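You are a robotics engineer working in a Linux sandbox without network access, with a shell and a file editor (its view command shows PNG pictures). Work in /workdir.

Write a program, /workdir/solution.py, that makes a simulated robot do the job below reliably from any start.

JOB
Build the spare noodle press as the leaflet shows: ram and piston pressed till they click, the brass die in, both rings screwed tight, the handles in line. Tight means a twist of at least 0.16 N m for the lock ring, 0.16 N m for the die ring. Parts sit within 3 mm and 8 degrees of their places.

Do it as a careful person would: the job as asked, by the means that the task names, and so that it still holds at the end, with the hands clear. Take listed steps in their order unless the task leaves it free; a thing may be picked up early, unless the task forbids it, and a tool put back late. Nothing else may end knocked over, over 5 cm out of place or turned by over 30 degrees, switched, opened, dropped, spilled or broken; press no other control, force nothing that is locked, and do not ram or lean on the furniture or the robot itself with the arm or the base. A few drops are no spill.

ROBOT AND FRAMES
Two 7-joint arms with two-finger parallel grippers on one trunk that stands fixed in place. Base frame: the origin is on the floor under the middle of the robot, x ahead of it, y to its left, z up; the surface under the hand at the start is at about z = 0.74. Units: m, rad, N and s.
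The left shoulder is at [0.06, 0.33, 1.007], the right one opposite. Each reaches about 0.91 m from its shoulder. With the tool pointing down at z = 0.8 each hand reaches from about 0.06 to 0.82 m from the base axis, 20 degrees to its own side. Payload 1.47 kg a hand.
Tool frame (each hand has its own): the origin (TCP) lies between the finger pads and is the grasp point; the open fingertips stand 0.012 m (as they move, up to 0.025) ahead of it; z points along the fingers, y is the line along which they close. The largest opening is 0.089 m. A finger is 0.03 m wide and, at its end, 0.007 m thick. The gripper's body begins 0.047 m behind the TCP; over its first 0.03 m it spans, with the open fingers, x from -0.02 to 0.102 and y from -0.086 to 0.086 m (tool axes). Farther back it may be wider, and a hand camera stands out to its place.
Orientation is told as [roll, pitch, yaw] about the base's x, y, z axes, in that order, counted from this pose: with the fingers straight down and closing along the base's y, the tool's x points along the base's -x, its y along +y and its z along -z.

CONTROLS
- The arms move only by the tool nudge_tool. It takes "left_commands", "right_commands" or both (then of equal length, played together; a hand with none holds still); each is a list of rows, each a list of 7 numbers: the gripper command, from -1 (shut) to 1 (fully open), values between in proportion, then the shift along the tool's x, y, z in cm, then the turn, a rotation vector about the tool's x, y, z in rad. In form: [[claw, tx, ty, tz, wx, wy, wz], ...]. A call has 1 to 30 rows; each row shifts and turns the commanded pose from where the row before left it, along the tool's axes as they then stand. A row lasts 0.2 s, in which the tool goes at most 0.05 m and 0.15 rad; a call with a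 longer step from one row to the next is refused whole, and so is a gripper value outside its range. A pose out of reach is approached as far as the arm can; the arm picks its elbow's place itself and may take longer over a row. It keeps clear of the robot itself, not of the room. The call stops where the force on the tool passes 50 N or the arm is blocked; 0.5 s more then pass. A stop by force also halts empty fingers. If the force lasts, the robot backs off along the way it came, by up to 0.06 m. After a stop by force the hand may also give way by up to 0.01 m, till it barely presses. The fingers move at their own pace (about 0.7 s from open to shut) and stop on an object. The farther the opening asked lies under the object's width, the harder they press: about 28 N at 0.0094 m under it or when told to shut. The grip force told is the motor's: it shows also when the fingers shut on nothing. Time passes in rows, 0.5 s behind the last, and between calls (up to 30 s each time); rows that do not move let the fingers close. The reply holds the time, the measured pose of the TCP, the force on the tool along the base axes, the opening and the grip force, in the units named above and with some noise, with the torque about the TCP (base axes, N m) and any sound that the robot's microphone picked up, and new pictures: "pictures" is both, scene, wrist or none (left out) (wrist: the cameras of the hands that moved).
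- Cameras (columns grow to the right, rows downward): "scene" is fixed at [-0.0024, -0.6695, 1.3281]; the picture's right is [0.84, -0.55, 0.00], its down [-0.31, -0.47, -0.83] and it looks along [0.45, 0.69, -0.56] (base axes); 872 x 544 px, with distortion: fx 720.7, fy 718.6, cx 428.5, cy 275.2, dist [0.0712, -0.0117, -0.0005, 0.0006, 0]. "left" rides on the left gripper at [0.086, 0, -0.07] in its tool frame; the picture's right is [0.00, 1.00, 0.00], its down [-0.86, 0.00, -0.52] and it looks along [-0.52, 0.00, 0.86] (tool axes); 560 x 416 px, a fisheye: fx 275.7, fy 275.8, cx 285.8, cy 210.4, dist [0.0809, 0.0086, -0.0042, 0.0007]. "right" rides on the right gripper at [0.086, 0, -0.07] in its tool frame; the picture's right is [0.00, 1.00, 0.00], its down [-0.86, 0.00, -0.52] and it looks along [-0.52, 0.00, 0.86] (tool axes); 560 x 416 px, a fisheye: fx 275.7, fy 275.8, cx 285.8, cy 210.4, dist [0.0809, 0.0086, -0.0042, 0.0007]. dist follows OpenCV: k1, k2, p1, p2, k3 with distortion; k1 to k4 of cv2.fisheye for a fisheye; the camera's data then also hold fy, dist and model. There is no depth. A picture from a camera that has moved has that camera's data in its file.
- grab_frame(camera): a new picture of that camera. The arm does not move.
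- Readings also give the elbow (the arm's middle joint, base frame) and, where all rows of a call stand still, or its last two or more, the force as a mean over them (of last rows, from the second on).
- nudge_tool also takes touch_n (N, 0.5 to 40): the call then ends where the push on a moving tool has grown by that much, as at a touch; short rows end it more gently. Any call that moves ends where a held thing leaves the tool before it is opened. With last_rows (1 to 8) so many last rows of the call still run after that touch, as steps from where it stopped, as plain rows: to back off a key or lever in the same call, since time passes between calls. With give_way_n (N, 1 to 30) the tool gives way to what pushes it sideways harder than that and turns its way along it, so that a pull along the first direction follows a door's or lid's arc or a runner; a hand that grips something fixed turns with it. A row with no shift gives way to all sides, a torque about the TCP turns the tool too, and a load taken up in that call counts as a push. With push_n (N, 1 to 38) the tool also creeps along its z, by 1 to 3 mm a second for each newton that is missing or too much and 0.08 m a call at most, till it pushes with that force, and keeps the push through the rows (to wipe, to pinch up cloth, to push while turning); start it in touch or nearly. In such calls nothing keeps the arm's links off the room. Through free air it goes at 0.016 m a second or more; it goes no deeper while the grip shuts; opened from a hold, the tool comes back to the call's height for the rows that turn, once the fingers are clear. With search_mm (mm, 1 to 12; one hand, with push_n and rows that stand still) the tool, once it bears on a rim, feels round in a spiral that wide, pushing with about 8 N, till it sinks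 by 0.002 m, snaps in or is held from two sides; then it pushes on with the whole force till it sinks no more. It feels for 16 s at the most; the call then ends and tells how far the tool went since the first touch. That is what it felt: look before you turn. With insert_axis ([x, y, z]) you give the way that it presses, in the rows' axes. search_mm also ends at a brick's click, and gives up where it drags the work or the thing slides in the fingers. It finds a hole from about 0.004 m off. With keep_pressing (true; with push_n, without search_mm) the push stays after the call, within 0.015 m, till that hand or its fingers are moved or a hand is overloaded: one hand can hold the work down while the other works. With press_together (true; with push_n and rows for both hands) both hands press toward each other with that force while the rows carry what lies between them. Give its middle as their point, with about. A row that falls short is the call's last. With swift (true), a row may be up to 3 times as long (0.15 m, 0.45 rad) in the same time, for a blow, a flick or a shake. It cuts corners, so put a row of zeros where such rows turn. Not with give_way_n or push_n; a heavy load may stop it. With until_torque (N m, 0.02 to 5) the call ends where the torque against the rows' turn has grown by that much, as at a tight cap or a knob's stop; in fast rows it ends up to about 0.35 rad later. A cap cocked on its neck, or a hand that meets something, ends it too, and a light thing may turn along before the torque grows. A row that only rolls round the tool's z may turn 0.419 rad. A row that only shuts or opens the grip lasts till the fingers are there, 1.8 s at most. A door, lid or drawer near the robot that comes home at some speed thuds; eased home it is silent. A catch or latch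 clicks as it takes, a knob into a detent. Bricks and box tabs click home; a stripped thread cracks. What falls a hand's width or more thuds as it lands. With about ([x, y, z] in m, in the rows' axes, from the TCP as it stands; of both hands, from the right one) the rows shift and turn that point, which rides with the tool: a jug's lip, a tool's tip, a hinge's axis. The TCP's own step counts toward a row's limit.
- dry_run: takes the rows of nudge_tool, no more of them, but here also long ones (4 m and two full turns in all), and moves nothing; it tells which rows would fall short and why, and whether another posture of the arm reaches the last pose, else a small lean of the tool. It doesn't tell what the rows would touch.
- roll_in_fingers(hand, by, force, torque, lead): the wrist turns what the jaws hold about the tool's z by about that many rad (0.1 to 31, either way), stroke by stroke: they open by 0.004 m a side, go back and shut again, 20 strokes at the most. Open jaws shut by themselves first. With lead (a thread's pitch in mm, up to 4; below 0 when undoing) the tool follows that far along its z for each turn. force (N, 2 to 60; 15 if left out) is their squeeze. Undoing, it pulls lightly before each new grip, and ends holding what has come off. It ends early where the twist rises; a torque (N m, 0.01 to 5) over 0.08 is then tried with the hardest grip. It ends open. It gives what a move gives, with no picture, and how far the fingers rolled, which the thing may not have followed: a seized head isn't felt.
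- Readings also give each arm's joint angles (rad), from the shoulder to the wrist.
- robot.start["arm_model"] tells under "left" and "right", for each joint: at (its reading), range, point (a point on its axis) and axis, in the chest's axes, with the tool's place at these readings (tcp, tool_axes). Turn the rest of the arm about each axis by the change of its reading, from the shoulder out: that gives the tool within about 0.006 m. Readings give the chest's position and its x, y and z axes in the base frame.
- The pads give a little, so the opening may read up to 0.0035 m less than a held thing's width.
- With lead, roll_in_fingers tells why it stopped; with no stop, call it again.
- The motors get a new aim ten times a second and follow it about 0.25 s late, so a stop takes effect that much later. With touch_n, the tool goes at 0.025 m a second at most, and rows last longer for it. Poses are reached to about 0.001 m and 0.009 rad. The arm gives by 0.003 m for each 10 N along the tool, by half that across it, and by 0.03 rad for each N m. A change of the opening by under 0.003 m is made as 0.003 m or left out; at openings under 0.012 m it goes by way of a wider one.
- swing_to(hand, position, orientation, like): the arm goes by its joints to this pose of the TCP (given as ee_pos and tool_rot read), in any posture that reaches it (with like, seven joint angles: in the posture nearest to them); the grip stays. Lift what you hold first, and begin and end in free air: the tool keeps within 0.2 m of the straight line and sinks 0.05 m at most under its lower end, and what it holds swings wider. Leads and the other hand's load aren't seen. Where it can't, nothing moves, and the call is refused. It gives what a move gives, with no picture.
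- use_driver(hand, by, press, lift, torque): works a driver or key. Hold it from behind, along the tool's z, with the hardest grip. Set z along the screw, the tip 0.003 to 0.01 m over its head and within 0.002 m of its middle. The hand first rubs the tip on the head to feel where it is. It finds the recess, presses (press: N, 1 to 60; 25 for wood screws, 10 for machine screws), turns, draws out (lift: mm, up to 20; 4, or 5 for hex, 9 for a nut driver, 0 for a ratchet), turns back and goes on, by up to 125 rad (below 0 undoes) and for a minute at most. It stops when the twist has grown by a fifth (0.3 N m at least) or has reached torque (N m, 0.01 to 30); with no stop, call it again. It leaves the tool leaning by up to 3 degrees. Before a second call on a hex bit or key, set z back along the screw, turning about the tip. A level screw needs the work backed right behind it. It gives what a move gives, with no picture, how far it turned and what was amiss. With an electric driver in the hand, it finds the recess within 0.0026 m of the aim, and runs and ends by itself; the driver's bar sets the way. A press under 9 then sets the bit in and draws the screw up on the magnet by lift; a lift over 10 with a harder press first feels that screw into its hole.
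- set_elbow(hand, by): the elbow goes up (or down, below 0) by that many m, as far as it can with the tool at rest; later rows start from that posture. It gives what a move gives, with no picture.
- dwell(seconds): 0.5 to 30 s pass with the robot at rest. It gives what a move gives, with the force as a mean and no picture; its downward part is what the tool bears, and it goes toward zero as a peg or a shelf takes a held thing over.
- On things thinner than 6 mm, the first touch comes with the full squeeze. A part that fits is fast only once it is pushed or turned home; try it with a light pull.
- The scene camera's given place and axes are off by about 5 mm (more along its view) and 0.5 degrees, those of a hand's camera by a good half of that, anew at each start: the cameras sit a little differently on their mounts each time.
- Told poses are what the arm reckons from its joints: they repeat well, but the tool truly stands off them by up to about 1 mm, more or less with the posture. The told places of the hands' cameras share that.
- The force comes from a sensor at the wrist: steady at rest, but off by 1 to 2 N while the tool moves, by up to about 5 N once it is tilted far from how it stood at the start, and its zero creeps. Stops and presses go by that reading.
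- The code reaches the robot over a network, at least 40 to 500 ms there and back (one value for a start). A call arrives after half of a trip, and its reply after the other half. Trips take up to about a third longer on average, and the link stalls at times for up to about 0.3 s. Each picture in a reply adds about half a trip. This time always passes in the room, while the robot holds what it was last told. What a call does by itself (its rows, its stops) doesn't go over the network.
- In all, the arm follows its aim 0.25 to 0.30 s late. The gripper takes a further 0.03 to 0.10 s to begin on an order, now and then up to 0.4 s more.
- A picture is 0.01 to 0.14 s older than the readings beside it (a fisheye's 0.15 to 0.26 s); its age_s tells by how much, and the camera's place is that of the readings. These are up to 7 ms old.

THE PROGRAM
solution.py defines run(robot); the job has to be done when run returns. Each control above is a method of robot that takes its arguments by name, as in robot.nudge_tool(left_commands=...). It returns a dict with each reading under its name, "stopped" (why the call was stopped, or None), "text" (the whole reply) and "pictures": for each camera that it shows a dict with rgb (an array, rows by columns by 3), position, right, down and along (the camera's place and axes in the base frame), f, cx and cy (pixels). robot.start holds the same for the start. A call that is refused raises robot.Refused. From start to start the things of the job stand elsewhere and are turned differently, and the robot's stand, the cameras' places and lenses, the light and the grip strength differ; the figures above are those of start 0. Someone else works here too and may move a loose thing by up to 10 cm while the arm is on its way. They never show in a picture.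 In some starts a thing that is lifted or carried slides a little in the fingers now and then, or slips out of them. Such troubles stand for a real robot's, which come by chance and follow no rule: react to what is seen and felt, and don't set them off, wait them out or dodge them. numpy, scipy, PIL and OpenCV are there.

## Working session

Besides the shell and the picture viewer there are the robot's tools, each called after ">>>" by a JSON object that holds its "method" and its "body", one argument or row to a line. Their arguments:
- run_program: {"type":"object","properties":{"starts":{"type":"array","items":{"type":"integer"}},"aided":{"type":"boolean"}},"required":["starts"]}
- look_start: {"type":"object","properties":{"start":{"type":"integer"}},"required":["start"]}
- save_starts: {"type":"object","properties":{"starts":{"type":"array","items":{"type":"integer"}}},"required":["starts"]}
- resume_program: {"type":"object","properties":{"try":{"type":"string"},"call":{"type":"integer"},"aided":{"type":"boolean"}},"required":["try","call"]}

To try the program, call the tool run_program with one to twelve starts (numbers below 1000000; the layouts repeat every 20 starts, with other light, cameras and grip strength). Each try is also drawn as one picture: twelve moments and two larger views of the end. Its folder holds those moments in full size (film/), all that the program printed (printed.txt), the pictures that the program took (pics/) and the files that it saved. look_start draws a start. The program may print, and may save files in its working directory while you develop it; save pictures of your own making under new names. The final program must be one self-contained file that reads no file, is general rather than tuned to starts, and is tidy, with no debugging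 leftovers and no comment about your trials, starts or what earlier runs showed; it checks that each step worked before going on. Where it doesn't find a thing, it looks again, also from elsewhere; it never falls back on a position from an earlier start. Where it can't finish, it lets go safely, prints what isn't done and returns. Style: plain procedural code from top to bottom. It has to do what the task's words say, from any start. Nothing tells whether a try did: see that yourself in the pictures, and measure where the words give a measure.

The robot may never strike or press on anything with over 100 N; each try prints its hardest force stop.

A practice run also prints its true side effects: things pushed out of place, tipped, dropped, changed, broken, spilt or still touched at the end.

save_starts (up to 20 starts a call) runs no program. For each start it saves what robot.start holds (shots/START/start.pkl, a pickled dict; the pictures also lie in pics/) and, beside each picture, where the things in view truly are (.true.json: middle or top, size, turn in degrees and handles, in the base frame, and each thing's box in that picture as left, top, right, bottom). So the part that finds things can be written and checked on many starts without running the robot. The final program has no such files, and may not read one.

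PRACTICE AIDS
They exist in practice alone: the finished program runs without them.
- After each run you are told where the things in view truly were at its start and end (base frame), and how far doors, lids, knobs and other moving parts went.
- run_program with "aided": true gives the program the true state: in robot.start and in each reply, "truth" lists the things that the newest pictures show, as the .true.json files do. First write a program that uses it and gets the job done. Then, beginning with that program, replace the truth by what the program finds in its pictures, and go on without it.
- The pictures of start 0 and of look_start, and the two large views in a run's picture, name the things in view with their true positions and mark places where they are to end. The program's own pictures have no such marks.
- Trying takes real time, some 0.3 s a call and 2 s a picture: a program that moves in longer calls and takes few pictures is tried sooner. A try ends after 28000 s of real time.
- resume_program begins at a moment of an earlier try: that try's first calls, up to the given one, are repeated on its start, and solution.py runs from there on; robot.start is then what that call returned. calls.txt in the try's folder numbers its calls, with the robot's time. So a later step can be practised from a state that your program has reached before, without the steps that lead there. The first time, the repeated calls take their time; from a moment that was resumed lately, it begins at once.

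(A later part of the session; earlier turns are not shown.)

View /tmp/m.png

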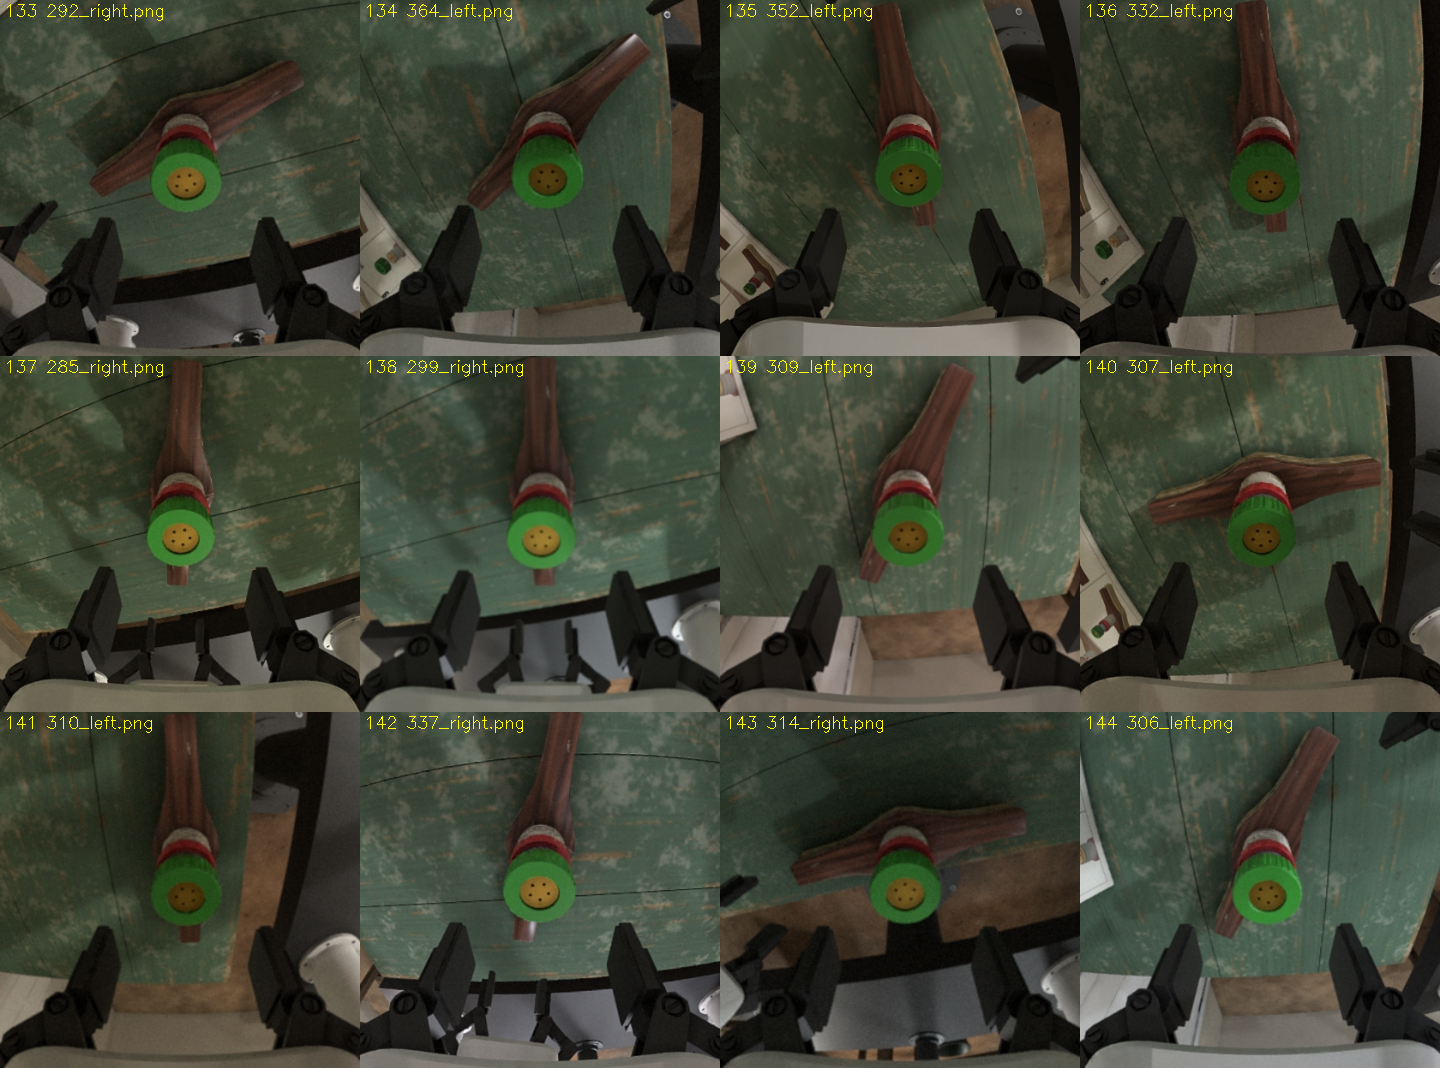

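View /workdir/runs/044_start136/film.png

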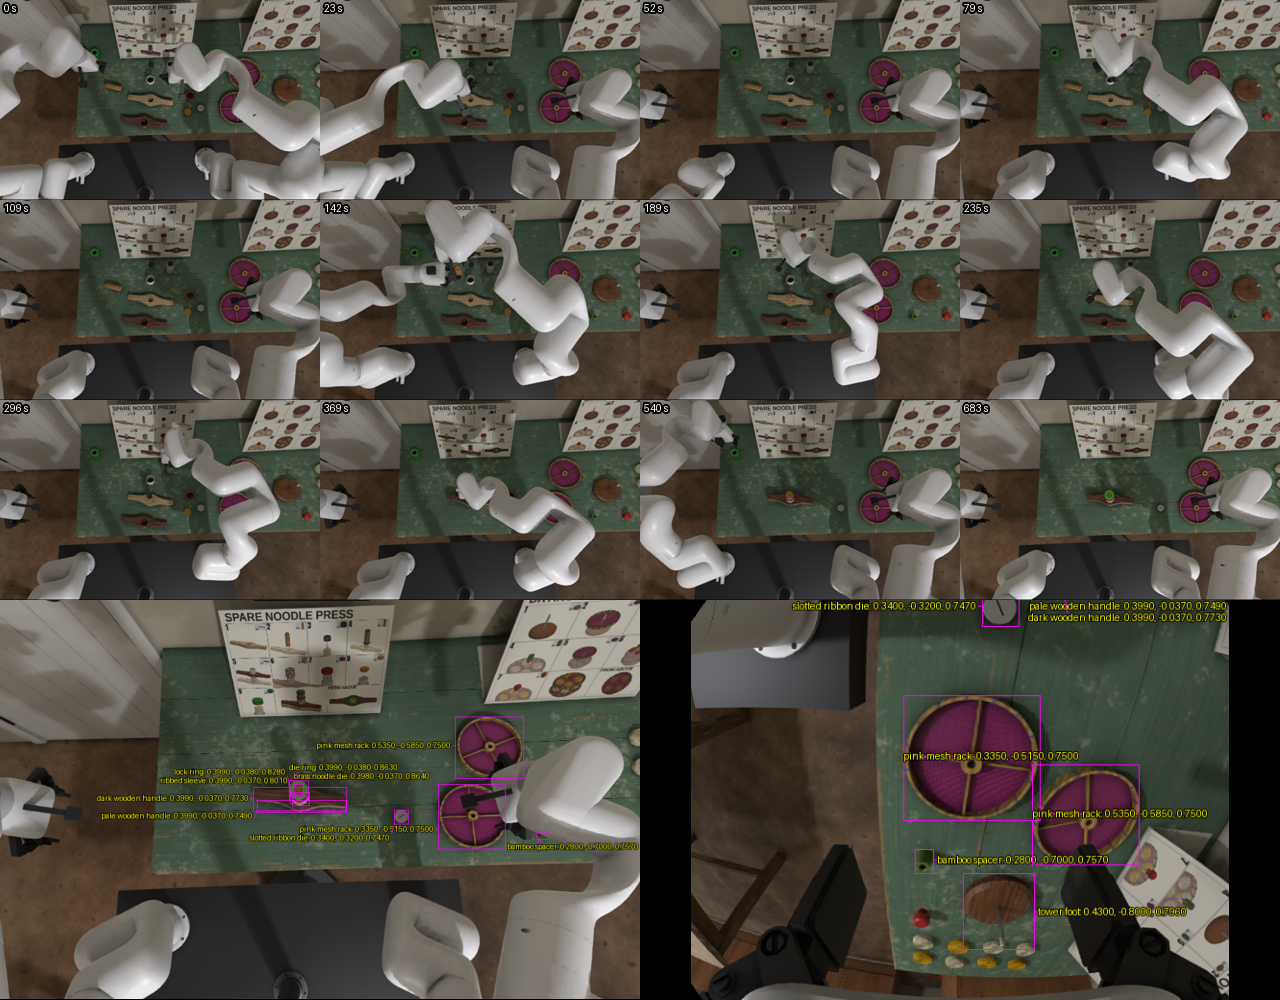

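```bash
cd /workdir && cmp solution.py dev/v44/solution.py && echo identical && python3 -m py_compile solution.py && echo compiles && wc -l solution.py && grep -nE "open\(|truth|pickle|imwrite|\.save\(|np\.load" solution.py; echo "grep rc: $?"
```

```text
identical
compiles
1498 solution.py
grep rc: 1
```

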